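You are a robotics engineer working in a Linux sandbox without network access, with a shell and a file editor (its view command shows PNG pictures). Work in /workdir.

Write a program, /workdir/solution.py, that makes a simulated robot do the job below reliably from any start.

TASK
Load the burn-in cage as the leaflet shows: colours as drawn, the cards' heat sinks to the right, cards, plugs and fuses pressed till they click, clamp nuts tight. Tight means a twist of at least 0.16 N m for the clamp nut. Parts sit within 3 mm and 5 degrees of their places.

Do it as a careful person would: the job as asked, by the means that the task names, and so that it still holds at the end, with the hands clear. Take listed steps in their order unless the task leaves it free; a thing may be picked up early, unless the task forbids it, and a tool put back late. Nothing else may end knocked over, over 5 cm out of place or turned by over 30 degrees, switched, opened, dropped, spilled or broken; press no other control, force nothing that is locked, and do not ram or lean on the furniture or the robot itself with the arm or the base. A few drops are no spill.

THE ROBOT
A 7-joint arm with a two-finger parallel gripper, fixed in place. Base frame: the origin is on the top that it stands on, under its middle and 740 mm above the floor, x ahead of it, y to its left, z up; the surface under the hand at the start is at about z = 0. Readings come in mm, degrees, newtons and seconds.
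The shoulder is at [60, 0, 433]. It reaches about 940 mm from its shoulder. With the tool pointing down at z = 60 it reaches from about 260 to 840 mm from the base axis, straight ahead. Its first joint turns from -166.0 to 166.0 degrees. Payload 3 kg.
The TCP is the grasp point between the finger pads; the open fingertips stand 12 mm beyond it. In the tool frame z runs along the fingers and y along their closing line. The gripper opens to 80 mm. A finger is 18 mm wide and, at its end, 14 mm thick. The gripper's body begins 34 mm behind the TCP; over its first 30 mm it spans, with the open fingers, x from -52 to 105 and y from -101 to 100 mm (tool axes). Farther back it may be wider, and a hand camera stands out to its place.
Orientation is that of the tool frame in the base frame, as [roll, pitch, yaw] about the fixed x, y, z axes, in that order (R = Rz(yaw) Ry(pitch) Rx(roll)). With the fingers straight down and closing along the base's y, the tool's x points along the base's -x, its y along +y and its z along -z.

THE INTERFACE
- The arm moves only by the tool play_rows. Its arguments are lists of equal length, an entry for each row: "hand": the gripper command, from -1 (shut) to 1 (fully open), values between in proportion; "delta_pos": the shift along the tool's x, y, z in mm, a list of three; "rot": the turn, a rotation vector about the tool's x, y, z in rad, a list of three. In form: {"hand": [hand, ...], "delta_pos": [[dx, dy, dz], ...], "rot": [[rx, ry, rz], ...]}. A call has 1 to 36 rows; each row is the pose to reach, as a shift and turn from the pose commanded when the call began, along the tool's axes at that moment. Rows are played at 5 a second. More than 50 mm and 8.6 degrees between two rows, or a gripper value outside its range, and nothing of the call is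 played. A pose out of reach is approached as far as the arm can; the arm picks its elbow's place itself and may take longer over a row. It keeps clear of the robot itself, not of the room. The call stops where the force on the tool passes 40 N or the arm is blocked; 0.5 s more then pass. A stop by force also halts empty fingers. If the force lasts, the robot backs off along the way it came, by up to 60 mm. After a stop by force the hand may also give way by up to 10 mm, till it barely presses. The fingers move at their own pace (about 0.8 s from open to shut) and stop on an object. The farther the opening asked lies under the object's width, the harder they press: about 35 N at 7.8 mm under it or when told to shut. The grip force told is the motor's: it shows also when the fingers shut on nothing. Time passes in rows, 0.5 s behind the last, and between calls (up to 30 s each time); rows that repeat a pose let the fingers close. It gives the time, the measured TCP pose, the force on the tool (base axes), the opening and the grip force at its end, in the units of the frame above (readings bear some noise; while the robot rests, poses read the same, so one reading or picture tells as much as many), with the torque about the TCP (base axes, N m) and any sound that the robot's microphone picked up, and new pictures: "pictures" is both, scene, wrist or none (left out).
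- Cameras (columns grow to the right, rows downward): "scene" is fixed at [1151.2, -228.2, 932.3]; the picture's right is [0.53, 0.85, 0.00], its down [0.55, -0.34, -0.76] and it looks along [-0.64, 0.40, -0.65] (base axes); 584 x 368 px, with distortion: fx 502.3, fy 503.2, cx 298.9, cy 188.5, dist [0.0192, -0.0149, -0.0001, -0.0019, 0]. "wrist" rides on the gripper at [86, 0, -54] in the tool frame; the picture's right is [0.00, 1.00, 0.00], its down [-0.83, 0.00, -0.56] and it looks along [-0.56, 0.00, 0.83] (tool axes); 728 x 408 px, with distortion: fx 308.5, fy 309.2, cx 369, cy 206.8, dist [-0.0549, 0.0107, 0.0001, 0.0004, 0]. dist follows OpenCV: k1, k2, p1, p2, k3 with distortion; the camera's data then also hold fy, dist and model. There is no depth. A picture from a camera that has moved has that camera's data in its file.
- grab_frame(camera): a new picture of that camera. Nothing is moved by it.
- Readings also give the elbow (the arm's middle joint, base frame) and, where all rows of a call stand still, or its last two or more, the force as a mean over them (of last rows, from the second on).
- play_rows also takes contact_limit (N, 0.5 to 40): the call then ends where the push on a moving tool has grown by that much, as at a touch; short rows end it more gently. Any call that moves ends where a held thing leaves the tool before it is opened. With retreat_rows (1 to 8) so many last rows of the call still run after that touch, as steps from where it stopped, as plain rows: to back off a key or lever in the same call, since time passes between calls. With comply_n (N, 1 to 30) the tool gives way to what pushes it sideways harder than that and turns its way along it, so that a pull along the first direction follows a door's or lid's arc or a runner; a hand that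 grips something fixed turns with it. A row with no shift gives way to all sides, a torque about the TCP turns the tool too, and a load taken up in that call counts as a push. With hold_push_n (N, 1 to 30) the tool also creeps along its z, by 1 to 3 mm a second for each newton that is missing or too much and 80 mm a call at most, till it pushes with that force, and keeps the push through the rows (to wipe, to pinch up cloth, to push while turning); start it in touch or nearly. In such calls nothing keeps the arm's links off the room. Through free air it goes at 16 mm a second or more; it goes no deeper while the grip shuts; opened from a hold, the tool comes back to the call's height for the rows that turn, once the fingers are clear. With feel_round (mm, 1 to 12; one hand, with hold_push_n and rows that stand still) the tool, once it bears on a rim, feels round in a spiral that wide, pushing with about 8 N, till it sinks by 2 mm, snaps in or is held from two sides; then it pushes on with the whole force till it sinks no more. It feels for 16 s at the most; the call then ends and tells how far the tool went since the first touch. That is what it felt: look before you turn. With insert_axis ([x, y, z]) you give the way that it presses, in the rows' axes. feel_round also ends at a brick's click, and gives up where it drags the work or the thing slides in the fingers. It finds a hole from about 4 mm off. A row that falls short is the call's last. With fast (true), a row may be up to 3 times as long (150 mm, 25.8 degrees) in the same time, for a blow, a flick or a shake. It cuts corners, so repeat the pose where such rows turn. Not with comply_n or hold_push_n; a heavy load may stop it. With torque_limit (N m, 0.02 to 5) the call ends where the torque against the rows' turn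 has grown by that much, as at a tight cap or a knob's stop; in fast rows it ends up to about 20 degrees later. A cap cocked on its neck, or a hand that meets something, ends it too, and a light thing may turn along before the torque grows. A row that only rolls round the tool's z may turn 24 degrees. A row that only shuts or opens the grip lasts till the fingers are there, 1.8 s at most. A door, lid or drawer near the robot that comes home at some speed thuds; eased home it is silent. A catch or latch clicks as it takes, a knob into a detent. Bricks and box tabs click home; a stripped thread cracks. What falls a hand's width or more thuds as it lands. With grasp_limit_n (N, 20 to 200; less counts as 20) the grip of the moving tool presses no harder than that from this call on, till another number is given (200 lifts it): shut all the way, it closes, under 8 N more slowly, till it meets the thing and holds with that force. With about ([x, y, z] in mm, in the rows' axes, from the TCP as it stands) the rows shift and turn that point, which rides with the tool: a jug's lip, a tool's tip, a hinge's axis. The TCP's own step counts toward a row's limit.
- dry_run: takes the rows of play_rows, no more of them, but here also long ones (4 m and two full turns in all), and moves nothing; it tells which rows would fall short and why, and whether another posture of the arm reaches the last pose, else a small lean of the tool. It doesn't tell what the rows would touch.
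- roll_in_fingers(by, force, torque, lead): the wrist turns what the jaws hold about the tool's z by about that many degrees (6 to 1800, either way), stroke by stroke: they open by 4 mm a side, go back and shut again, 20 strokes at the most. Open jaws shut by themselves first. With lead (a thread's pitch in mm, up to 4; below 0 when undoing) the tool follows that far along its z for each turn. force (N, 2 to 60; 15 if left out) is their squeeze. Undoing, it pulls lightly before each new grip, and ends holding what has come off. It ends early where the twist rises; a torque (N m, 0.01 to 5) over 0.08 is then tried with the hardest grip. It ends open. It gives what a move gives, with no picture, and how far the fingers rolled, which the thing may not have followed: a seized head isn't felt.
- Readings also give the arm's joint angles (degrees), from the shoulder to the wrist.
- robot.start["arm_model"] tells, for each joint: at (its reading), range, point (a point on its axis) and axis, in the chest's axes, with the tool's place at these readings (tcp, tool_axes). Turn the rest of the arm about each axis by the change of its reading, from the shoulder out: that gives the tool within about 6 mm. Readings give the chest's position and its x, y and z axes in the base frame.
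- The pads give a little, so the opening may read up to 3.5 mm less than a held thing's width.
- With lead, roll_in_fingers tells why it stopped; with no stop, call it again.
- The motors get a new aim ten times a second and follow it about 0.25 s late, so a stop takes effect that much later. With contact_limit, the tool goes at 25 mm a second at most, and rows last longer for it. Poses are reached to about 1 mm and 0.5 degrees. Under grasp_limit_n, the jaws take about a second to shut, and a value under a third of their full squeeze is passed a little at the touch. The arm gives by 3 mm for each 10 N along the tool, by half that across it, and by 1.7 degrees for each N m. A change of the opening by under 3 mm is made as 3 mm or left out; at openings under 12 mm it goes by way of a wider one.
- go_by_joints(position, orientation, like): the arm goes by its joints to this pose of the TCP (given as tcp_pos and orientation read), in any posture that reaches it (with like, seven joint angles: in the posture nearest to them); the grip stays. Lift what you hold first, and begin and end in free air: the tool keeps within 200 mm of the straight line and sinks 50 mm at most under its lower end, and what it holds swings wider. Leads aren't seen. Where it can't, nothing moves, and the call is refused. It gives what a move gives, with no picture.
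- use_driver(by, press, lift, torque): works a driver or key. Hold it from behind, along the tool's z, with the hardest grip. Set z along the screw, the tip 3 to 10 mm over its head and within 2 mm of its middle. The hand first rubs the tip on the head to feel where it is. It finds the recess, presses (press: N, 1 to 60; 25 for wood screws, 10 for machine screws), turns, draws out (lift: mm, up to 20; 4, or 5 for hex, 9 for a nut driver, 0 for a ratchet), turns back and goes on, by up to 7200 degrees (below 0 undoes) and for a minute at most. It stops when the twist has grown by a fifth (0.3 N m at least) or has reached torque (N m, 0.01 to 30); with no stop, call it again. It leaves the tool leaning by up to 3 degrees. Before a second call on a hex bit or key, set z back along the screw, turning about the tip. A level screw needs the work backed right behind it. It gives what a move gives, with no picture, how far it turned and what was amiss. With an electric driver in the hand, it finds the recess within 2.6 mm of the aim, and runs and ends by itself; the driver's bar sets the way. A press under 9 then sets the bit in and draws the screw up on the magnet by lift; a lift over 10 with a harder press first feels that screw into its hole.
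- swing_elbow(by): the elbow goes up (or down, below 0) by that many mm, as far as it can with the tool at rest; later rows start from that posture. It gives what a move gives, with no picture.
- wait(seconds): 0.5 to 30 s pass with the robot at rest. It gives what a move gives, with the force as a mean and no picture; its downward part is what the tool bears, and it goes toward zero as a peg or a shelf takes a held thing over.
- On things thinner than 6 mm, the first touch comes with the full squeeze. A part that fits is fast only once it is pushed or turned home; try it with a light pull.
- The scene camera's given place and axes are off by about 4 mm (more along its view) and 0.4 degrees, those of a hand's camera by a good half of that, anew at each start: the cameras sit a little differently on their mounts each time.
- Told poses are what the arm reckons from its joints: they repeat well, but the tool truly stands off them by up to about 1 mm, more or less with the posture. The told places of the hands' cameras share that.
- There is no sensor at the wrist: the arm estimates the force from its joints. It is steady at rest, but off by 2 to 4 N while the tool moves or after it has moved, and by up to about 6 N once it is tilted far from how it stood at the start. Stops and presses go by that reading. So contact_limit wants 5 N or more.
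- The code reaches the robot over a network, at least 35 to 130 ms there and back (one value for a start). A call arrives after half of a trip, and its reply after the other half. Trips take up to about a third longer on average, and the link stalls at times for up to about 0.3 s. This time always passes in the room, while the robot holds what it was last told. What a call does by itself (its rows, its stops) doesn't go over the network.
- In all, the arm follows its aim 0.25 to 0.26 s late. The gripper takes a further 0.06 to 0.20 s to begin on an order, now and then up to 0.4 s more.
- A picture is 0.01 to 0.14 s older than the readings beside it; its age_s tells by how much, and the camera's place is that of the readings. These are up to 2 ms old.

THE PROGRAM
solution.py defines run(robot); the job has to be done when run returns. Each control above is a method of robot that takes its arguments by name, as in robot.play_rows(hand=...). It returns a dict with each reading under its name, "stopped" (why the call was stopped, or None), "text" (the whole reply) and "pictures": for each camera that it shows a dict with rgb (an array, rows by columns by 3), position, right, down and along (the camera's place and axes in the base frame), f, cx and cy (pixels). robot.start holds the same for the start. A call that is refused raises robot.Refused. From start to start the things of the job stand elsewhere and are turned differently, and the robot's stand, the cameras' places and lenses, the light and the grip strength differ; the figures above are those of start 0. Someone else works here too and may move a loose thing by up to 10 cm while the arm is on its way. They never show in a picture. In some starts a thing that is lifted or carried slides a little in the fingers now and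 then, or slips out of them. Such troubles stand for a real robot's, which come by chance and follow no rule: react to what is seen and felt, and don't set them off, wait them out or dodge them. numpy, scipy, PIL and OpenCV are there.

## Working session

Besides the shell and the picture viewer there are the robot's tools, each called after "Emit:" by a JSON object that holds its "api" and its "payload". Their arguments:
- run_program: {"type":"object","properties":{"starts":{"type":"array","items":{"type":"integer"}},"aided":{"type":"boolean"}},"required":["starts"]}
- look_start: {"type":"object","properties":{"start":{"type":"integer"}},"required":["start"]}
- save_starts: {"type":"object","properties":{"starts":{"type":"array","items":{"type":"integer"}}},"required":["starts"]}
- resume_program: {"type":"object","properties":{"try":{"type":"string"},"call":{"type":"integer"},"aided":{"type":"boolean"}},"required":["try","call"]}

Start 0 reads:
time: 0.0
tcp_pos: [122.0, 507.0, 309.4]
orientation: [-180.0, 0.0, 180.0]
contact_force: [0.0, 0.0, 0.0]
torque: [0.0, 0.0, 0.0]
opening: 80.1
grip_force: 0.1
joint angles: [82.1, 3.6, 1.0, 133.8, -0.1, 42.7, 83.1]
elbow: [72.9, 101.0, 743.0]
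chest position: [-0.1, 0.1, 432.9]
chest axes: [[1.0, 0.0, 0.0], [0.0, 1.0, 0.0], [0.0, 0.0, 1.0]]
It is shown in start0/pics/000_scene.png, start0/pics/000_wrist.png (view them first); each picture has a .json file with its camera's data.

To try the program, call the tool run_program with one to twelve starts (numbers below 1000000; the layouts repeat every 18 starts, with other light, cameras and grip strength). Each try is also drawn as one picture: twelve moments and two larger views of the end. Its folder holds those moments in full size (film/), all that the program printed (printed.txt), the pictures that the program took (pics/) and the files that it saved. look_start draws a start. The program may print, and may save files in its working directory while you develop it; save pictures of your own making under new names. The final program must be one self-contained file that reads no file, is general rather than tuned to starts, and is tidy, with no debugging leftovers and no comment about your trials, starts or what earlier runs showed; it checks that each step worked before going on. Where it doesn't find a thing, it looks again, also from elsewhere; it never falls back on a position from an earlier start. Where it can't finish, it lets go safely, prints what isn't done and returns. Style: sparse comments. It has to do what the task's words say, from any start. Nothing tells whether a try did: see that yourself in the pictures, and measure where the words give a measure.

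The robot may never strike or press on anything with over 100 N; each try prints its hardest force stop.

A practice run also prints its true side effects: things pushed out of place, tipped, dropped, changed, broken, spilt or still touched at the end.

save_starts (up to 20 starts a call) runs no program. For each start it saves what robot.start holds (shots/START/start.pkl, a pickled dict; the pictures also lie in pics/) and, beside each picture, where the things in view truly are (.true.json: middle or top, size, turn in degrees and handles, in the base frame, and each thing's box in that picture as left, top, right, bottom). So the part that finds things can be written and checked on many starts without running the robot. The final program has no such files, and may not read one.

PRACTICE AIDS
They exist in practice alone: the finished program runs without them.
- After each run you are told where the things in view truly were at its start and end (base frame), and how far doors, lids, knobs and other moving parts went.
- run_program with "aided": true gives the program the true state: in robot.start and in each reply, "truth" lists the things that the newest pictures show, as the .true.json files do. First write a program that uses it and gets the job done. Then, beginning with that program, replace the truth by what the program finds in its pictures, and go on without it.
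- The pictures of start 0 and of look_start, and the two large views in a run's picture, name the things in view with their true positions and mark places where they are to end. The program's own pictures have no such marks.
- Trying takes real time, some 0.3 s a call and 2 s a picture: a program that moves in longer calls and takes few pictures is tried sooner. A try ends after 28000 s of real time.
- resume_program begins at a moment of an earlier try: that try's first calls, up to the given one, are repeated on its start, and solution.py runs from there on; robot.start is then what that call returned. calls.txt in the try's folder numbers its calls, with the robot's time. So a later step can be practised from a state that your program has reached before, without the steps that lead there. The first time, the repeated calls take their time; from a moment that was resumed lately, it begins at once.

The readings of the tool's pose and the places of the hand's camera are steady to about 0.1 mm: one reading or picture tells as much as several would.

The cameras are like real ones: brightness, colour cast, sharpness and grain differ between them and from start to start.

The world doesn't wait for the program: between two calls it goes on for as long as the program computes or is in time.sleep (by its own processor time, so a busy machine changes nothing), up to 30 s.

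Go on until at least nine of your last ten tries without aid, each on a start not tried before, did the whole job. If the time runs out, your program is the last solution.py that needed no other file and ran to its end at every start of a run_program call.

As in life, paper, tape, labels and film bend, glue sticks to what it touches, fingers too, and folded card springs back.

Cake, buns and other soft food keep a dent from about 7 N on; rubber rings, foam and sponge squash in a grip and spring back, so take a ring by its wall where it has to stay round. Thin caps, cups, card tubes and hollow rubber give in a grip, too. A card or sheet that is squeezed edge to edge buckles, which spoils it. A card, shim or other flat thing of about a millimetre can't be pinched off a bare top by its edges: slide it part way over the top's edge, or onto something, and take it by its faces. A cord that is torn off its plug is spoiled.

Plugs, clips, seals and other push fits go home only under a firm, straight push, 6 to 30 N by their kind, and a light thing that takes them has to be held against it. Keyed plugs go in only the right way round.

```bash
cd /workdir; ls -laR . | head -50; cat start0/pics/*.json; nproc; free -g; python3 -c "import cv2, scipy, numpy; print(cv2.__version__, scipy.__version__, numpy.__version__)"; pip list 2>/dev/null
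```

```text
.:
total 16
drwxr-xr-x  4 agent agent 4096 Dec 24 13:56 .
drwxr-xr-x 22 root  root  4096 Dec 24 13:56 ..
drwxr-xr-x  2 agent agent 4096 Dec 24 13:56 pics
drwxr-xr-x  3 agent agent 4096 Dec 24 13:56 start0

./pics:
total 8
drwxr-xr-x 2 agent agent 4096 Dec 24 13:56 .
drwxr-xr-x 4 agent agent 4096 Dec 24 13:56 ..

./start0:
total 12
drwxr-xr-x 3 agent agent 4096 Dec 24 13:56 .
drwxr-xr-x 4 agent agent 4096 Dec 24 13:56 ..
drwxr-xr-x 2 agent agent 4096 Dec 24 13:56 pics

./start0/pics:
total 756
drwxr-xr-x 2 agent agent   4096 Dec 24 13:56 .
drwxr-xr-x 3 agent agent   4096 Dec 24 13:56 ..
-rw-r--r-- 1 agent agent    276 Jan  1  1970 000_scene.json
-rw-r--r-- 1 agent agent 339707 Jan  1  1970 000_scene.png
-rw-r--r-- 1 agent agent    267 Jan  1  1970 000_wrist.json
-rw-r--r-- 1 agent agent 415240 Jan  1  1970 000_wrist.png
{"position": [1151.2, -228.2, 932.3], "right": [0.5318, 0.8469, 0.0], "down": [0.5492, -0.3449, -0.7612], "along": [-0.6446, 0.4048, -0.6485], "f": 502.3, "cx": 298.9, "cy": 188.5, "fy": 503.2, "dist": [0.0192, -0.0149, -0.0001, -0.0019, 0], "model": "radial", "age_s": 0.078}{"position": [35.4, 507.5, 365.5], "right": [0.001, 1.0, -0.0014], "down": [0.8277, -0.0, 0.5611], "along": [0.5611, -0.0017, -0.8277], "f": 308.5, "cx": 369.0, "cy": 206.8, "fy": 309.2, "dist": [-0.0549, 0.0107, 0.0001, 0.0004, 0], "model": "radial", "age_s": 0.025}2
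               total        used        free      shared  buff/cache   available
Mem:               3           0           3           0           0           3
Swap:              0           0           0
4.12.0 1.16.1 2.3.5
```

View /workdir/start0/pics/000_scene.png

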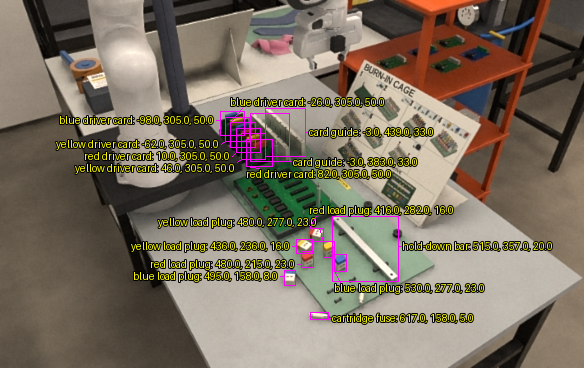

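View /workdir/start0/pics/000_wrist.png

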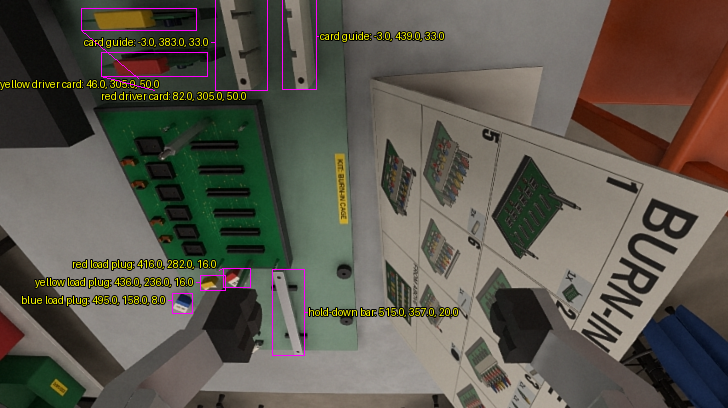

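Emit:
{"api": "save_starts", "payload": {"starts": [0,1,2,3,4,5,6,7,8,9,10,11,12,13,14,15,16,17]}}

```text
shots/0: start.pkl, pics/000_scene.true.json, pics/000_wrist.true.json
shots/1: start.pkl, pics/000_scene.true.json, pics/000_wrist.true.json
shots/2: start.pkl, pics/000_scene.true.json, pics/000_wrist.true.json
shots/3: start.pkl, pics/000_scene.true.json, pics/000_wrist.true.json
shots/4: start.pkl, pics/000_scene.true.json, pics/000_wrist.true.json
shots/5: start.pkl, pics/000_scene.true.json, pics/000_wrist.true.json
shots/6: start.pkl, pics/000_scene.true.json, pics/000_wrist.true.json
shots/7: start.pkl, pics/000_scene.true.json, pics/000_wrist.true.json
shots/8: start.pkl, pics/000_scene.true.json, pics/000_wrist.true.json
shots/9: start.pkl, pics/000_scene.true.json, pics/000_wrist.true.json
shots/10: start.pkl, pics/000_scene.true.json, pics/000_wrist.true.json
shots/11: start.pkl, pics/000_scene.true.json, pics/000_wrist.true.json
shots/12: start.pkl, pics/000_scene.true.json, pics/000_wrist.true.json
shots/13: start.pkl, pics/000_scene.true.json, pics/000_wrist.true.json
shots/14: start.pkl, pics/000_scene.true.json, pics/000_wrist.true.json
shots/15: start.pkl, pics/000_scene.true.json, pics/000_wrist.true.json
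shots/16: start.pkl, pics/000_scene.true.json, pics/000_wrist.true.json
shots/17: start.pkl, pics/000_scene.true.json, pics/000_wrist.true.json
```

```bash
cd /workdir; ls -R shots/0; cat shots/0/pics/000_scene.true.json; echo; cat shots/0/pics/000_wrist.true.json; python3 -c "
import pickle
d=pickle.load(open('shots/0/start.pkl','rb'))
for k,v in d.items():
    if k!='pictures': print(k, v)
for k,v in d['pictures'].items():
    print(k, {a:(b if a!='rgb' else b.shape) for a,b in v.items()})
"
```

```text
shots/0:
pics
start.pkl

shots/0/pics:
000_scene.json
000_scene.png
000_scene.true.json
000_wrist.json
000_wrist.png
000_wrist.true.json
{"time_s": 0.0, "things": [{"name": "card guide", "centre": [-3.0, 383.0, 33.0], "size": [224.0, 12.0, 50.0], "yaw": 0.0, "tilt": 0, "foot_top_z": [8.0, 58.0], "box": [250, 113, 289, 161]}, {"name": "card guide", "centre": [-3.0, 439.0, 33.0], "size": [224.0, 12.0, 50.0], "yaw": -180.0, "tilt": 0, "foot_top_z": [8.0, 58.0], "box": [265, 108, 305, 156]}, {"name": "hold-down bar", "centre": [515.0, 357.0, 20.0], "size": [240.0, 18.0, 8.0], "yaw": 0.0, "tilt": 0, "foot_top_z": [16.0, 24.0], "box": [332, 216, 398, 281]}, {"name": "red driver card", "centre": [10.0, 305.0, 50.0], "size": [15.0, 80.0, 80.0], "yaw": 0.0, "tilt": 1, "foot_top_z": [10.0, 90.0], "box": [236, 128, 260, 152]}, {"name": "red load plug", "centre": [480.0, 215.0, 23.0], "size": [16.0, 24.0, 30.0], "yaw": 0.0, "tilt": 0, "foot_top_z": [8.0, 38.0], "box": [301, 251, 313, 267]}, {"name": "blue driver card", "centre": [-98.0, 305.0, 50.0], "size": [15.0, 80.0, 80.0], "yaw": 0.0, "tilt": 1, "foot_top_z": [10.0, 90.0], "box": [220, 111, 244, 135]}, {"name": "blue load plug", "centre": [530.0, 277.0, 23.0], "size": [16.0, 24.0, 30.0], "yaw": 0.0, "tilt": 0, "foot_top_z":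 [8.0, 38.0], "box": [334, 254, 346, 271]}, {"name": "yellow driver card", "centre": [46.0, 305.0, 50.0], "size": [15.0, 80.0, 80.0], "yaw": 0.0, "tilt": 1, "foot_top_z": [10.0, 90.0], "box": [241, 133, 265, 159]}, {"name": "yellow load plug", "centre": [436.0, 236.0, 16.0], "size": [16.0, 24.0, 30.0], "yaw": 0.0, "tilt": 90, "foot_top_z": [8.0, 24.0], "box": [296, 239, 312, 253]}, {"name": "yellow driver card", "centre": [-62.0, 305.0, 50.0], "size": [15.0, 80.0, 80.0], "yaw": 0.0, "tilt": 1, "foot_top_z": [10.0, 90.0], "box": [225, 117, 249, 141]}, {"name": "yellow load plug", "centre": [480.0, 277.0, 23.0], "size": [16.0, 24.0, 30.0], "yaw": 0.0, "tilt": 0, "foot_top_z": [8.0, 38.0], "box": [323, 241, 334, 257]}, {"name": "red driver card", "centre": [82.0, 305.0, 50.0], "size": [15.0, 80.0, 80.0], "yaw": 0.0, "tilt": 1, "foot_top_z": [10.0, 90.0], "box": [246, 139, 272, 166]}, {"name": "red load plug", "centre": [416.0, 282.0, 16.0], "size": [16.0, 24.0, 30.0], "yaw": 19.0, "tilt": 90, "foot_top_z": [8.0, 24.0], "box": [309, 228, 323, 241]}, {"name": "blue driver card", "centre": [-26.0, 305.0, 50.0], "size": [15.0, 80.0, 80.0], "yaw": 0.0, "tilt": 1, "foot_top_z": [10.0, 90.0], "box": [230, 122, 255, 147]}, {"name": "blue load plug", "centre": [495.0, 158.0, 8.0], "size": [16.0, 24.0, 30.0], "yaw": -44.0, "tilt": 90, "foot_top_z": [0.0, 16.0], "box": [284, 270, 295, 285]}, {"name": "cartridge fuse", "centre": [617.0, 158.0, 5.0], "size": [38.0, 10.0, 10.0], "yaw": 50.0, "tilt": 36, "foot_top_z": [-2.0, 12.0], "box": [310, 312, 328, 319]}]}
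{"time_s": 0.0, "things": [{"name": "card guide", "centre": [-3.0, 383.0, 33.0], "size": [224.0, 12.0, 50.0], "yaw": 0.0, "tilt": 0, "foot_top_z": [8.0, 58.0], "box": [215, -11, 267, 90]}, {"name": "card guide", "centre": [-3.0, 439.0, 33.0], "size": [224.0, 12.0, 50.0], "yaw": -180.0, "tilt": 0, "foot_top_z": [8.0, 58.0], "box": [282, -11, 316, 89]}, {"name": "hold-down bar", "centre": [515.0, 357.0, 20.0], "size": [240.0, 18.0, 8.0], "yaw": 0.0, "tilt": 0, "foot_top_z": [16.0, 24.0], "box": [272, 269, 304, 355]}, {"name": "red driver card", "centre": [10.0, 305.0, 50.0], "size": [15.0, 80.0, 80.0], "yaw": 0.0, "tilt": 1, "foot_top_z": [10.0, 90.0]}, {"name": "red load plug", "centre": [480.0, 215.0, 23.0], "size": [16.0, 24.0, 30.0], "yaw": 0.0, "tilt": 0, "foot_top_z": [8.0, 38.0]}, {"name": "blue driver card", "centre": [-98.0, 305.0, 50.0], "size": [15.0, 80.0, 80.0], "yaw": 0.0, "tilt": 1, "foot_top_z": [10.0, 90.0]}, {"name": "blue load plug", "centre": [530.0, 277.0, 23.0], "size": [16.0, 24.0, 30.0], "yaw": 0.0, "tilt": 0, "foot_top_z": [8.0, 38.0]}, {"name": "yellow driver card", "centre": [46.0, 305.0, 50.0], "size": [15.0, 80.0, 80.0], "yaw": 0.0, "tilt": 1, "foot_top_z": [10.0, 90.0], "box": [81, 8, 196, 30]}, {"name": "yellow load plug", "centre": [436.0, 236.0, 16.0], "size": [16.0, 24.0, 30.0], "yaw": 0.0, "tilt": 90, "foot_top_z": [8.0, 24.0], "box": [200, 275, 225, 290]}, {"name": "yellow driver card", "centre": [-62.0, 305.0, 50.0], "size": [15.0, 80.0, 80.0], "yaw": 0.0, "tilt": 1, "foot_top_z": [10.0, 90.0]}, {"name": "yellow load plug", "centre": [480.0, 277.0, 23.0], "size": [16.0, 24.0, 30.0], "yaw": 0.0, "tilt": 0, "foot_top_z": [8.0, 38.0]}, {"name": "red driver card", "centre": [82.0, 305.0, 50.0], "size": [15.0, 80.0, 80.0], "yaw": 0.0, "tilt":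 1, "foot_top_z": [10.0, 90.0], "box": [101, 52, 207, 76]}, {"name": "red load plug", "centre": [416.0, 282.0, 16.0], "size": [16.0, 24.0, 30.0], "yaw": 19.0, "tilt": 90, "foot_top_z": [8.0, 24.0], "box": [223, 268, 250, 287]}, {"name": "blue driver card", "centre": [-26.0, 305.0, 50.0], "size": [15.0, 80.0, 80.0], "yaw": 0.0, "tilt": 1, "foot_top_z": [10.0, 90.0]}, {"name": "blue load plug", "centre": [495.0, 158.0, 8.0], "size": [16.0, 24.0, 30.0], "yaw": -44.0, "tilt": 90, "foot_top_z": [0.0, 16.0], "box": [172, 293, 192, 313]}, {"name": "cartridge fuse", "centre": [617.0, 158.0, 5.0], "size": [38.0, 10.0, 10.0], "yaw": 50.0, "tilt": 36, "foot_top_z": [-2.0, 12.0]}]}stopped None
text time: 0.0
tcp_pos: [122.0, 507.0, 309.4]
orientation: [-180.0, 0.0, 180.0]
contact_force: [0.0, 0.0, 0.0]
torque: [0.0, 0.0, 0.0]
opening: 80.1
grip_force: 0.1
joint angles: [82.1, 3.6, 1.0, 133.8, -0.1, 42.7, 83.1]
elbow: [72.9, 101.0, 743.0]
chest position: [-0.1, 0.1, 432.9]
chest axes: [[1.0, 0.0, 0.0], [0.0, 1.0, 0.0], [0.0, 0.0, 1.0]]
time 0.0
tcp_pos [122.0, 507.0, 309.4]
orientation [-180.0, 0.0, 180.0]
contact_force [0.0, 0.0, 0.0]
torque [0.0, 0.0, 0.0]
opening 80.1
grip_force 0.1
joint angles [82.1, 3.6, 1.0, 133.8, -0.1, 42.7, 83.1]
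elbow [72.9, 101.0, 743.0]
chest position [-0.1, 0.1, 432.9]
chest axes [[1.0, 0.0, 0.0], [0.0, 1.0, 0.0], [0.0, 0.0, 1.0]]
arm_model {'at': [82.05, 3.6, 0.99, 133.79, -0.09, 42.65, 83.14], 'range': [[-164.0, 164.0], [-99.0, 99.0], [-164.0, 164.0], [6.0, 174.0], [-164.0, 164.0], [-33.0, 179.0], [-209.0, 119.0]], 'point': [[60.0, 0.0, 0.0], [60.0, 0.0, 0.0], [62.7, 19.7, 315.4], [72.7, 101.4, 310.2], [111.3, 419.7, 83.5], [111.3, 419.7, 83.5], [121.9, 507.0, -23.6]], 'axis': [[0.0, 0.0, 1.0], [-0.9904, 0.1382, 0.0], [0.0087, 0.0622, 0.998], [-0.9926, 0.1212, 0.0011], [0.0813, 0.6721, -0.736], [-0.9928, 0.12, 0.0], [-0.0001, -0.0007, -1.0]], 'slides': [False, False, False, False, False, False, False], 'tcp': [121.9, 507.0, -123.6], 'tool_axes': [[-1.0, 0.0006, 0.0001], [0.0006, 1.0, -0.0007], [-0.0001, -0.0007, -1.0]]}
scene {'position': array([1151.2, -228.2,  932.3]), 'right': array([0.5318, 0.8469, 0.    ]), 'down': array([ 0.5492, -0.3449, -0.7612]), 'along': array([-0.6446,  0.4048, -0.6485]), 'f': 502.3, 'cx': 298.9, 'cy': 188.5, 'fy': 503.2, 'dist': array([ 0.0192, -0.0149, -0.0001, -0.0019,  0.    ]), 'model': 'radial', 'age_s': 0.078, 'rgb': (368, 584, 3)}
wrist {'position': array([ 35.4, 507.5, 365.5]), 'right': array([ 0.001 ,  1.    , -0.0014]), 'down': array([ 0.8277, -0.    ,  0.5611]), 'along': array([ 0.5611, -0.0017, -0.8277]), 'f': 308.5, 'cx': 369.0, 'cy': 206.8, 'fy': 309.2, 'dist': array([-0.0549,  0.0107,  0.0001,  0.0004,  0.    ]), 'model': 'radial', 'age_s': 0.025, 'rgb': (408, 728, 3)}
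```

```bash
cd /workdir; mkdir -p v; cat > mont.py <<'E'
import sys, cv2, numpy as np
def mont(files, cols, scale=1, out='v/m.png', crop=None):
    ims=[]
    for f in files:
        im=cv2.imread(f)
        if crop: im=im[crop[1]:crop[3],crop[0]:crop[2]]
        im=cv2.resize(im,None,fx=scale,fy=scale,interpolation=cv2.INTER_CUBIC if scale>1 else cv2.INTER_AREA)
        ims.append(im)
    h=max(i.shape[0] for i in ims); w=max(i.shape[1] for i in ims)
    rows=(len(ims)+cols-1)//cols
    M=np.zeros((rows*h,cols*w,3),np.uint8)
    for k,i in enumerate(ims):
        M[k//cols*h:k//cols*h+i.shape[0],k%cols*w:k%cols*w+i.shape[1]]=i
    cv2.imwrite(out,M)
if __name__=='__main__':
    import argparse
    p=argparse.ArgumentParser(); p.add_argument('files',nargs='+'); p.add_argument('-c',type=int,default=2); p.add_argument('-s',type=float,default=1); p.add_argument('-o',default='v/m.png'); p.add_argument('-r',default=None)
    a=p.parse_args()
    mont(a.files,a.c,a.s,a.o,[int(x) for x in a.r.split(',')] if a.r else None)
E
python3 mont.py shots/{0,1,2,3,4,5,6,7,8}/pics/000_scene.png -c 3 -o v/a.png; python3 mont.py shots/{9,10,11,12,13,14,15,16,17}/pics/000_scene.png -c 3 -o v/b.png;  python3 mont.py shots/0/pics/000_scene.png -c 1 -s 5 -r 200,50,500,350 -o v/c.png
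```

```text
(no output)
```

View /workdir/v/a.png

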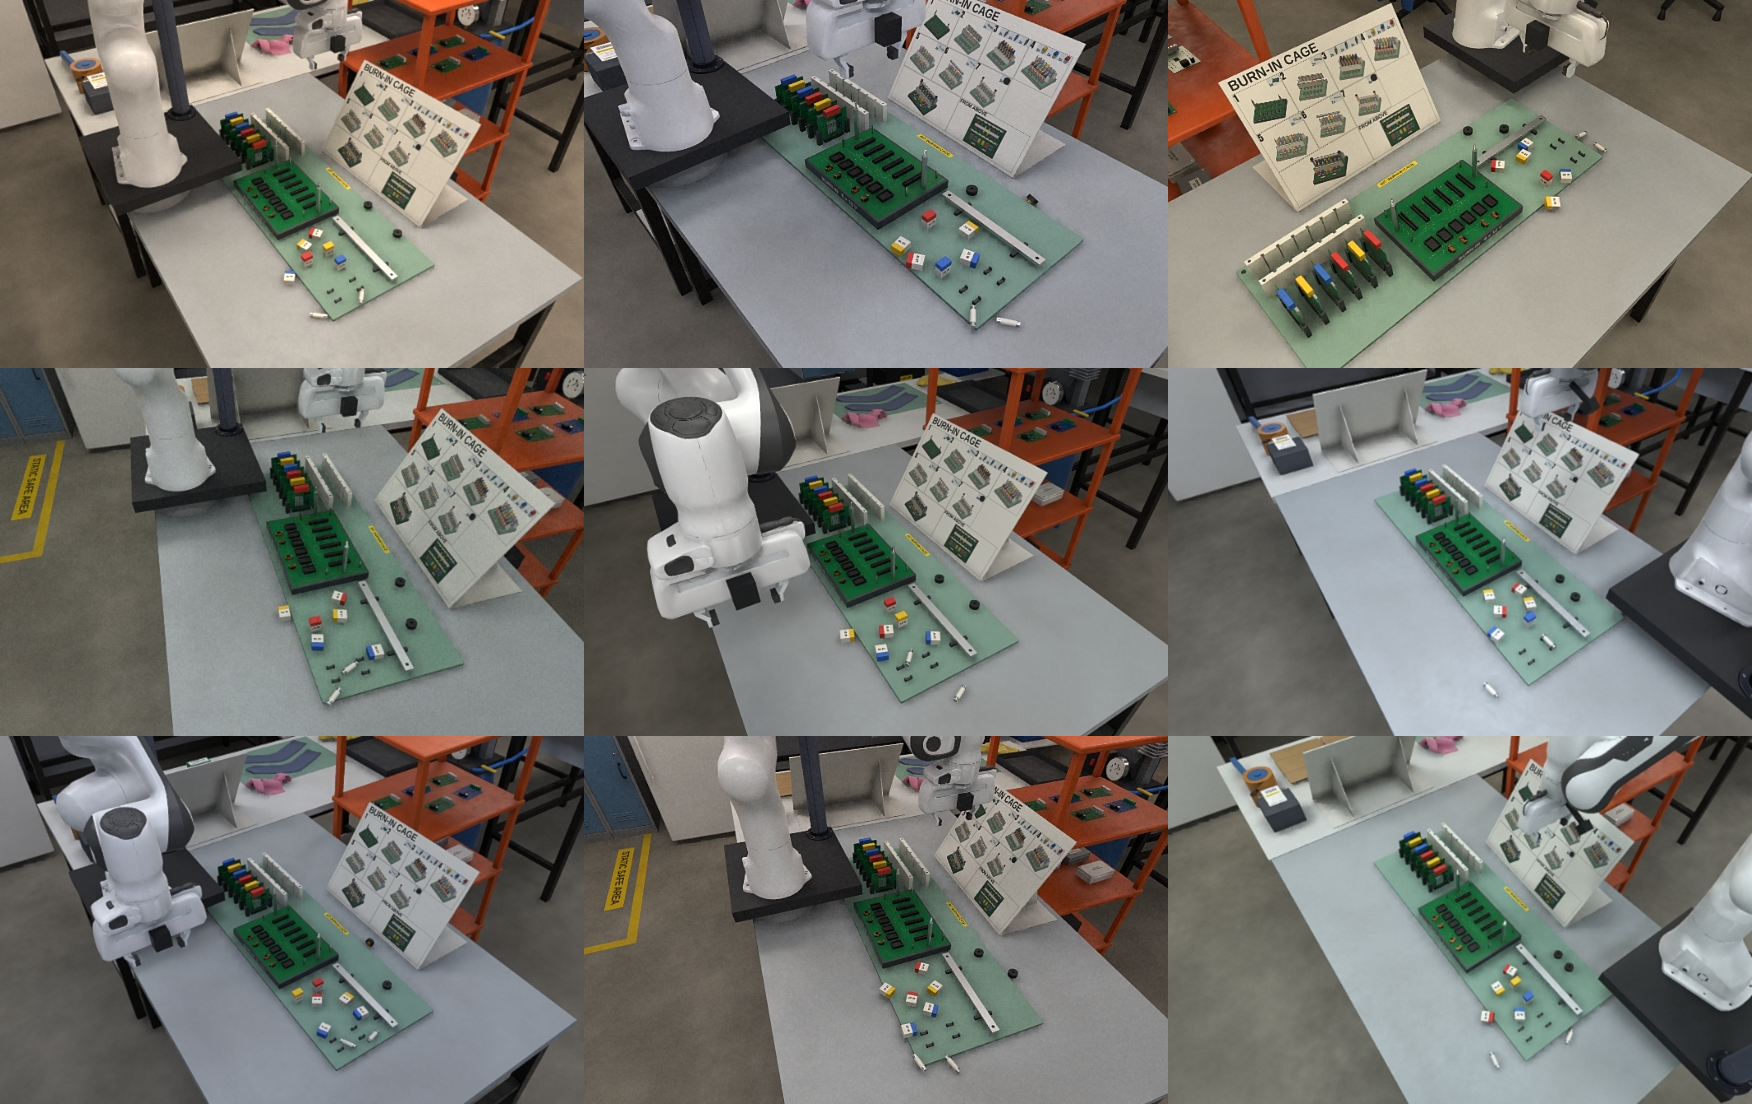

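View /workdir/v/b.png

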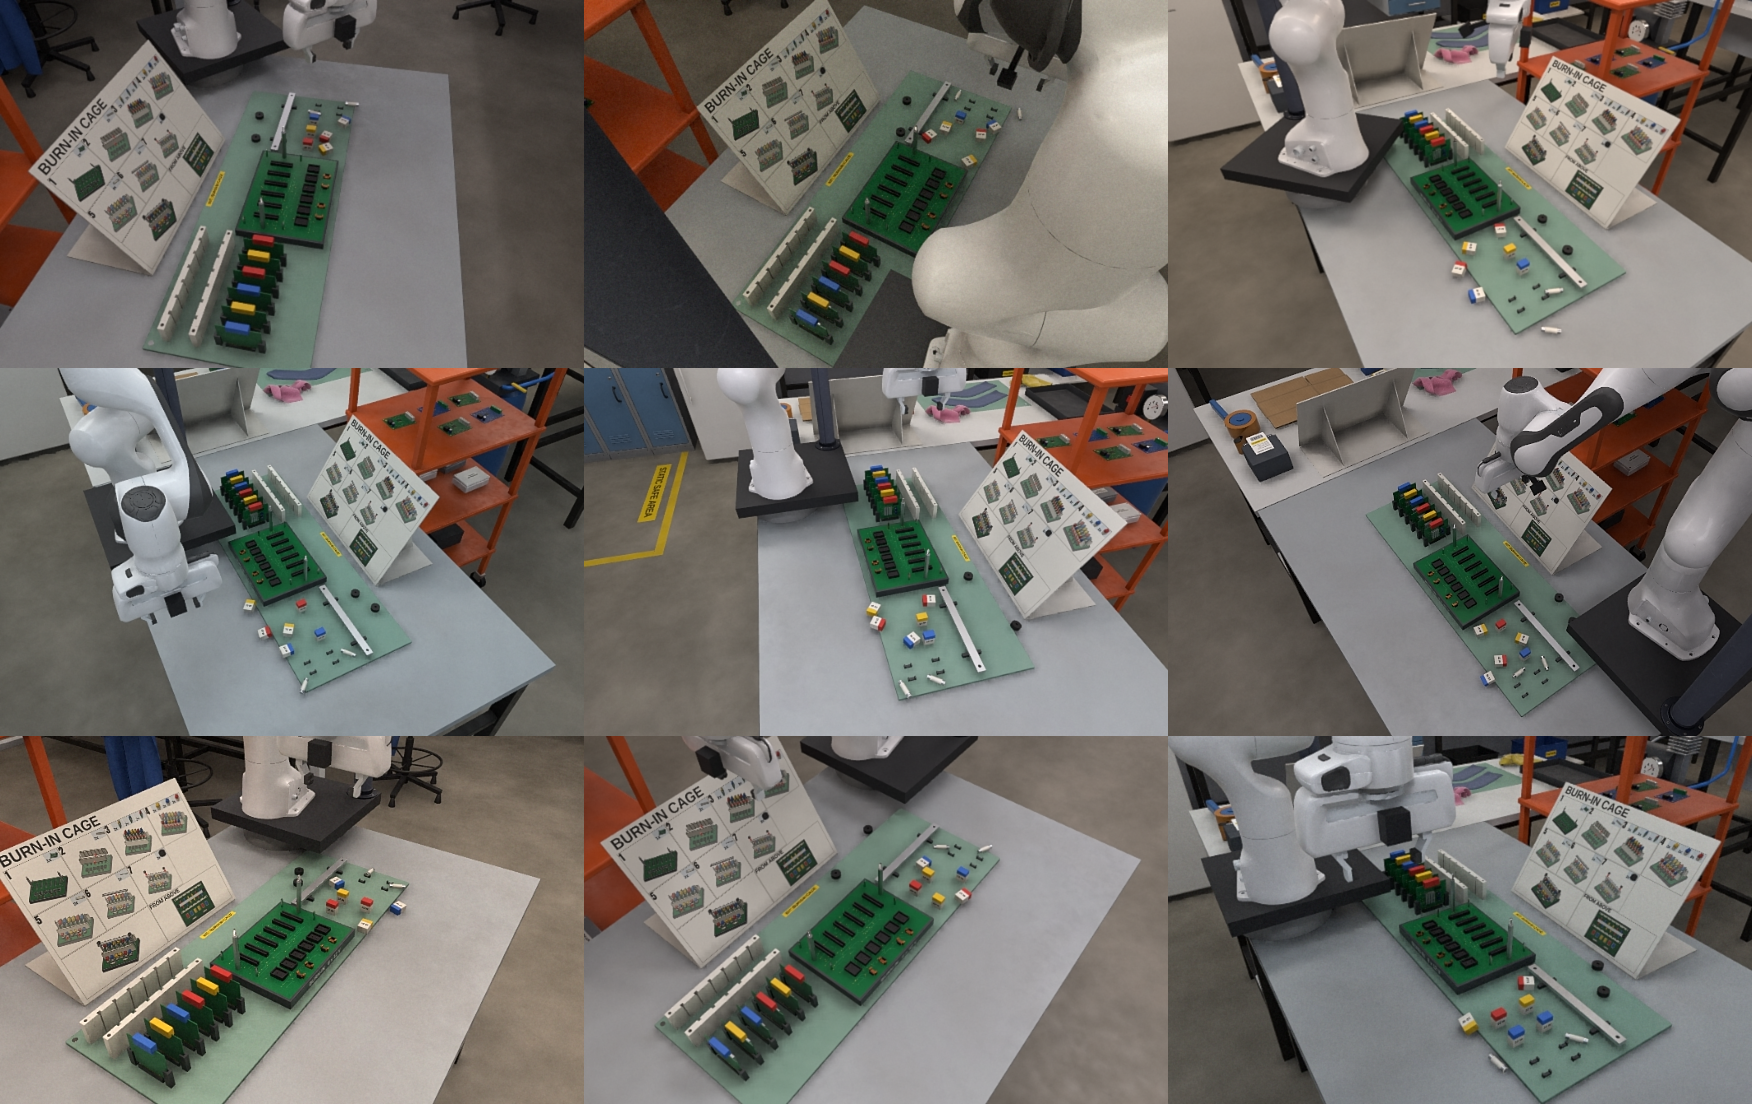

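View /workdir/v/c.png

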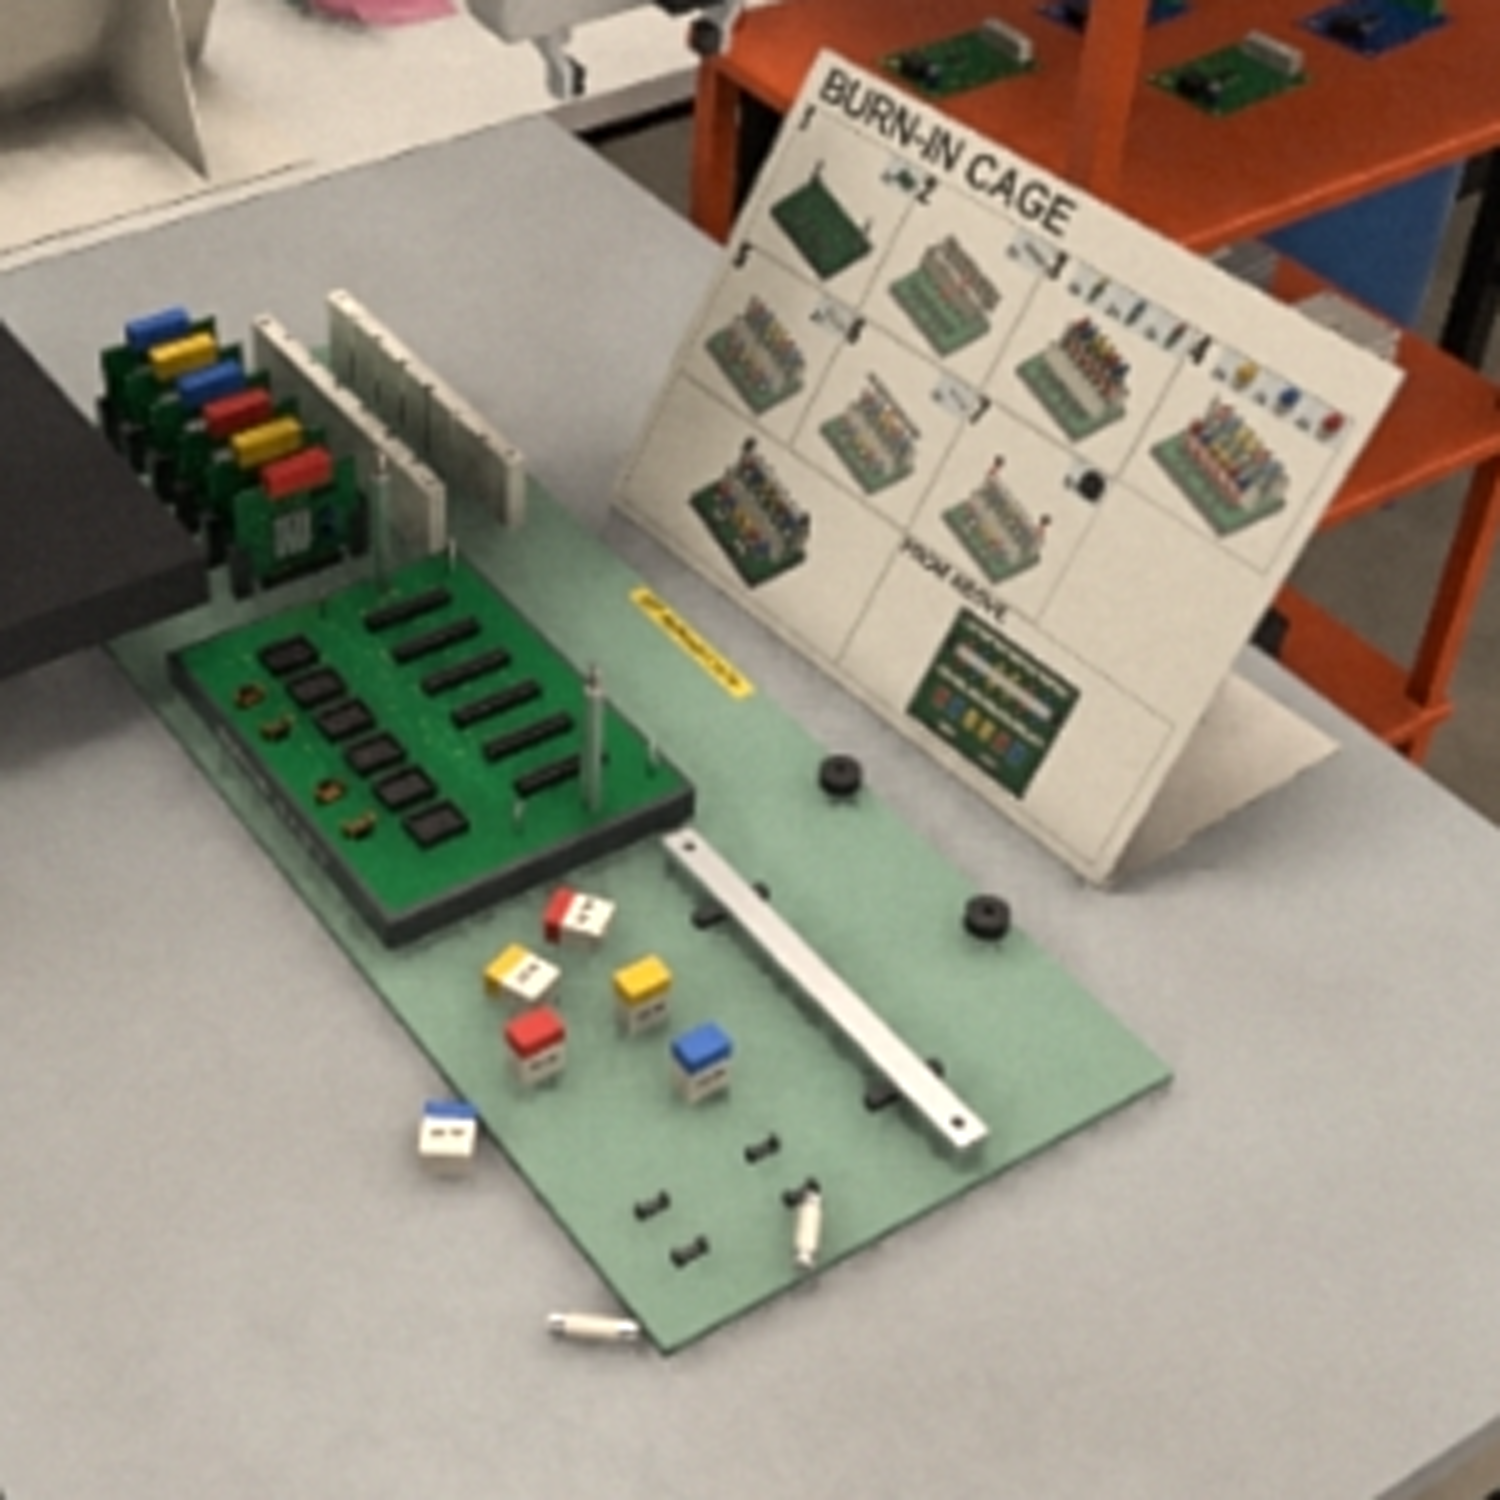

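```bash
cd /workdir; python3 -c "
import pickle,json,numpy as np
for s in range(18):
    d=pickle.load(open(f'shots/{s}/start.pkl','rb'))
    t=json.load(open(f'shots/{s}/pics/000_scene.true.json'))['things']
    print(s,d['tcp_pos'],d['orientation'],d['joint angles'], 'cam',d['pictures']['scene']['position'], d['chest position'])
    for x in t:
        if 'driver' in x['name']: continue
        print('    ',x['name'],[int(v) for v in x['centre']],int(x['yaw']),x['tilt'],end=';')
    print()
"
```

```text
0 [122.0, 507.0, 309.4] [-180.0, 0.0, 180.0] [82.1, 3.6, 1.0, 133.8, -0.1, 42.7, 83.1] cam [1151.2 -228.2  932.3] [-0.1, 0.1, 432.9]
     card guide [-3, 383, 33] 0 0;     card guide [-3, 439, 33] -180 0;     hold-down bar [515, 357, 20] 0 0;     red load plug [480, 215, 23] 0 0;     blue load plug [530, 277, 23] 0 0;     yellow load plug [436, 236, 16] 0 90;     yellow load plug [480, 277, 23] 0 0;     red load plug [416, 282, 16] 19 90;     blue load plug [495, 158, 8] -44 90;     cartridge fuse [617, 158, 5] 50 36;
1 [432.6, 219.7, 336.6] [-180.0, 0.0, 179.9] [28.7, -11.8, 1.9, 147.2, 0.6, 44.6, 30.2] cam [ 995.3 -225.4  713.9] [0.0, -0.3, 432.9]
     card guide [97, 383, 33] 0 0;     card guide [97, 439, 33] 180 0;     hold-down bar [615, 357, 20] 0 0;     red load plug [585, 191, 16] -130 90;     blue load plug [643, 270, 16] -142 90;     yellow load plug [542, 195, 16] 116 90;     yellow load plug [594, 319, 16] -91 90;     red load plug [530, 277, 23] 0 0;     blue load plug [630, 215, 23] 0 0;     cartridge fuse [728, 186, 13] 132 0;
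2 [274.5, 400.4, 323.0] [180.0, 0.0, -179.9] [58.1, -6.7, 3.7, 144.0, 0.6, 42.6, 61.3] cam [916.7 873.2 858.5] [-0.1, -0.1, 432.9]
     card guide [753, 267, 33] 180 0;     card guide [753, 211, 33] 0 0;     hold-down bar [235, 293, 20] -180 0;     red load plug [270, 435, 23] -180 0;     blue load plug [219, 327, 16] 160 90;     yellow load plug [307, 486, 13] 90 80;     yellow load plug [251, 350, 16] 169 90;     red load plug [317, 330, 16] 116 90;     blue load plug [226, 456, 16] 52 90;     cartridge fuse [85, 449, 5] 87 162;
3 [206.6, 394.1, 266.7] [-180.0, 0.0, 179.7] [66.2, -4.4, 3.4, 152.2, 0.5, 32.2, 69.5] cam [1083.7   27.8  732.9] [-0.0, 0.0, 432.9]
     card guide [97, 383, 33] 0 0;     card guide [97, 439, 33] 180 0;     hold-down bar [615, 357, 20] 0 0;     red load plug [580, 215, 23] 0 0;     blue load plug [676, 311, 16] 91 90;     yellow load plug [523, 163, 8] -6 90;     yellow load plug [570, 275, 16] 69 90;     red load plug [523, 292, 16] -120 90;     blue load plug [621, 207, 16] -177 90;     cartridge fuse [741, 200, 13] -54 0;
4 [539.8, -31.8, 282.3] [-180.0, 0.0, -180.0] [-46.9, 3.2, 42.9, 140.5, -3.6, 37.2, -1.2] cam [1006.8  -61.6  720.3] [0.0, -0.1, 432.9]
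     card guide [-3, 383, 33] 0 0;     card guide [-3, 439, 33] 180 0;     hold-down bar [515, 357, 20] 0 0;     red load plug [488, 234, 16] 60 90;     blue load plug [553, 312, 16] 49 90;     yellow load plug [451, 157, 8] -119 90;     yellow load plug [480, 277, 23] 0 0;     red load plug [430, 277, 23] 0 0;     blue load plug [533, 198, 16] -179 90;     cartridge fuse [570, 242, 13] -46 0;
5 [477.7, 118.2, 335.0] [180.0, 0.0, -179.9] [14.2, -11.4, 1.6, 147.1, 0.4, 44.3, 15.4] cam [-111.7  763.6  725.9] [-0.1, -0.1, 433.1]
     card guide [753, 267, 33] -180 0;     card guide [753, 211, 33] 0 0;     hold-down bar [235, 293, 20] -180 0;     red load plug [280, 412, 16] 58 90;     blue load plug [220, 373, 23] -180 0;     yellow load plug [333, 406, 16] 137 90;     yellow load plug [258, 339, 16] 139 90;     red load plug [307, 331, 16] 172 90;     blue load plug [235, 459, 16] 43 90;     cartridge fuse [141, 542, 5] -172 18;
6 [492.1, -76.0, 314.1] [180.0, 0.0, -180.0] [24.5, -9.8, -35.0, 147.1, -8.5, 41.3, -3.7] cam [1209.4 -219.5  994.5] [0.0, -0.0, 432.9]
     card guide [97, 383, 33] 0 0;     card guide [97, 439, 33] -180 0;     hold-down bar [615, 357, 20] 0 0;     red load plug [565, 250, 16] -53 90;     blue load plug [657, 315, 16] 91 90;     yellow load plug [530, 215, 23] 0 0;     yellow load plug [603, 312, 16] -84 90;     red load plug [530, 277, 23] 0 0;     blue load plug [649, 211, 16] 136 90;     cartridge fuse [707, 238, 13] 28 0;
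7 [154.0, 475.7, 258.2] [-179.9, 0.0, 180.0] [77.8, 6.0, 1.0, 140.3, -0.2, 33.8, 79.0] cam [973.  -17.2 746.8] [-0.1, 0.0, 432.9]
     card guide [-3, 383, 33] 0 0;     card guide [-3, 439, 33] 180 0;     hold-down bar [515, 357, 20] 0 0;     red load plug [492, 223, 16] -51 90;     blue load plug [534, 252, 16] -122 90;     yellow load plug [450, 178, 16] -78 90;     yellow load plug [483, 286, 16] 139 90;     red load plug [415, 283, 16] 35 90;     blue load plug [565, 186, 16] -94 90;     cartridge fuse [639, 178, 13] -168 0;
8 [464.4, 136.3, 282.7] [-180.0, -0.1, 180.0] [16.2, -5.8, 2.5, 150.5, 0.5, 35.4, 18.3] cam [-13.  720.3 910.8] [-0.0, 0.0, 432.9]
     card guide [753, 267, 33] 180 0;     card guide [753, 211, 33] 0 0;     hold-down bar [235, 293, 20] -180 0;     red load plug [241, 483, 13] 90 78;     blue load plug [220, 373, 23] -180 0;     yellow load plug [286, 418, 16] 15 90;     yellow load plug [270, 373, 23] -180 0;     red load plug [308, 360, 16] -179 90;     blue load plug [200, 416, 16] 127 90;     cartridge fuse [150, 532, 5] -11 112;
9 [536.4, 51.0, 309.9] [-180.0, 0.1, -180.0] [5.6, -1.3, 0.5, 140.0, 0.0, 41.2, 6.1] cam [1170.9 -457.6  786.5] [-0.3, 0.1, 432.9]
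     card guide [721, -344, 33] 135 0;     card guide [682, -383, 33] -45 0;     hold-down bar [373, 41, 20] 135 0;     red load plug [487, 97, 16] 96 90;     blue load plug [419, 108, 23] 135 0;     yellow load plug [523, 70, 16] 69 90;     yellow load plug [455, 73, 23] 135 0;     red load plug [490, 37, 23] 135 0;     blue load plug [465, 175, 16] -48 90;     cartridge fuse [413, 245, 13] 49 0;
10 [505.5, 150.3, 311.4] [180.0, 0.0, -180.0] [16.7, -2.8, 1.9, 141.6, 0.1, 41.3, 18.6] cam [-177.4   43.2  893.6] [-0.1, -0.2, 432.9]
     card guide [97, 383, 33] 0 0;     card guide [97, 439, 33] 180 0;     hold-down bar [615, 357, 20] 0 0;     red load plug [606, 211, 16] -145 90;     blue load plug [630, 277, 23] 0 0;     yellow load plug [515, 203, 16] 169 90;     yellow load plug [586, 297, 16] -156 90;     red load plug [542, 321, 16] -41 90;     blue load plug [648, 193, 16] -117 90;     cartridge fuse [732, 151, 5] -156 108;
11 [453.2, 130.1, 342.8] [180.0, 0.0, -180.0] [15.5, -15.7, 2.8, 150.1, 1.1, 45.6, 17.5] cam [ 590.  -776.1  713.4] [0.2, -0.1, 433.0]
     card guide [269, 273, 33] -45 0;     card guide [308, 313, 33] 135 0;     hold-down bar [617, -112, 20] -45 0;     red load plug [438, -212, 12] -135 79;     blue load plug [571, -179, 23] -45 0;     yellow load plug [445, -151, 16] -8 90;     yellow load plug [535, -143, 23] -45 0;     red load plug [501, -76, 16] -87 90;     blue load plug [489, -265, 8] -56 90;     cartridge fuse [646, -304, 5] 7 102;
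12 [483.7, -36.8, 257.2] [180.0, 0.0, -180.0] [39.0, -3.2, -44.6, 151.4, -4.3, 30.9, -1.8] cam [1142.  -100.2 1058.6] [-0.1, 0.0, 433.1]
     card guide [-3, 383, 33] 0 0;     card guide [-3, 439, 33] -180 0;     hold-down bar [515, 357, 20] 0 0;     red load plug [457, 160, 12] -102 72;     blue load plug [530, 277, 23] 0 0;     yellow load plug [361, 160, 12] -90 81;     yellow load plug [479, 216, 16] -53 90;     red load plug [430, 277, 23] 0 0;     blue load plug [530, 185, 16] -92 90;     cartridge fuse [632, 179, 13] -47 0;
13 [187.5, 385.1, 350.6] [-180.0, 0.0, 179.9] [70.1, -18.1, 1.6, 151.0, 0.7, 47.0, 71.2] cam [1079.1   64.9  736.1] [-0.1, -0.2, 432.9]
     card guide [97, 383, 33] 0 0;     card guide [97, 439, 33] 180 0;     hold-down bar [615, 357, 20] 0 0;     red load plug [561, 178, 16] -97 90;     blue load plug [630, 277, 23] 0 0;     yellow load plug [519, 177, 16] -109 90;     yellow load plug [580, 277, 23] 0 0;     red load plug [524, 314, 16] 75 90;     blue load plug [624, 240, 16] 134 90;     cartridge fuse [729, 194, 13] -165 0;
14 [454.8, 168.9, 292.8] [-180.0, 0.0, -180.0] [20.7, -6.9, 2.5, 149.8, 0.5, 37.1, 22.8] cam [-228.4  776.1 1159.5] [-0.0, 0.1, 433.0]
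     card guide [703, 217, 33] 180 0;     card guide [703, 161, 33] 0 0;     hold-down bar [185, 243, 20] -180 0;     red load plug [193, 381, 16] 63 90;     blue load plug [170, 323, 23] -180 0;     yellow load plug [291, 372, 16] 77 90;     yellow load plug [210, 300, 16] -166 90;     red load plug [270, 323, 23] -180 0;     blue load plug [174, 433, 13] 90 108;     cartridge fuse [143, 362, 13] 93 0;
15 [352.7, 349.9, 351.0] [-180.0, 0.0, -180.0] [47.9, -9.3, 2.2, 142.1, 0.5, 47.3, 49.7] cam [1086.4  752.3  698.6] [0.1, 0.1, 433.0]
     card guide [703, 217, 33] -180 0;     card guide [703, 161, 33] 0 0;     hold-down bar [185, 243, 20] -180 0;     red load plug [220, 385, 23] -180 0;     blue load plug [169, 279, 16] -109 90;     yellow load plug [283, 413, 16] 71 90;     yellow load plug [220, 323, 23] -180 0;     red load plug [270, 323, 23] -180 0;     blue load plug [170, 443, 8] -106 90;     cartridge fuse [95, 407, 13] -65 0;
16 [531.0, 125.5, 324.1] [-180.0, 0.0, 180.0] [14.6, -1.5, 0.3, 137.7, 0.0, 43.8, 14.9] cam [954.8 773.2 883.6] [0.1, 0.0, 433.0]
     card guide [753, 267, 33] 180 0;     card guide [753, 211, 33] 0 0;     hold-down bar [235, 293, 20] -180 0;     red load plug [268, 468, 16] 80 90;     blue load plug [240, 341, 16] 12 90;     yellow load plug [320, 435, 23] -180 0;     yellow load plug [270, 373, 23] -180 0;     red load plug [320, 373, 23] -180 0;     blue load plug [220, 435, 23] -180 0;     cartridge fuse [107, 429, 13] 156 0;
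17 [525.5, 56.2, 343.4] [180.0, 0.0, 179.9] [4.5, -6.4, 2.4, 140.2, 0.4, 46.2, 6.7] cam [1057.  -160.2  620.3] [-0.1, 0.0, 433.0]
     card guide [97, 383, 33] 0 0;     card guide [97, 439, 33] 180 0;     hold-down bar [615, 357, 20] 0 0;     red load plug [580, 215, 23] 0 0;     blue load plug [630, 277, 23] 0 0;     yellow load plug [555, 169, 13] -90 94;     yellow load plug [580, 277, 23] 0 0;     red load plug [526, 319, 16] 45 90;     blue load plug [630, 215, 23] 0 0;     cartridge fuse [647, 166, 5] -174 0;
```

Emit:
{"api": "look_start", "payload": {"start": 2}}

```text
time: 0.0
tcp_pos: [274.5, 400.4, 323.0]
orientation: [180.0, 0.0, -179.9]
contact_force: [0.0, 0.0, 0.0]
torque: [0.0, 0.0, 0.0]
opening: 80.1
grip_force: 0.0
joint angles: [58.1, -6.7, 3.7, 144.0, 0.6, 42.6, 61.3]
elbow: [79.2, 40.9, 755.9]
chest position: [-0.1, -0.1, 432.9]
chest axes: [[1.0, 0.0, 0.0], [0.0, 1.0, 0.0], [0.0, 0.0, 1.0]]
pictures: runs/002_start2/pics/000_scene.png, runs/002_start2/pics/000_wrist.png
```

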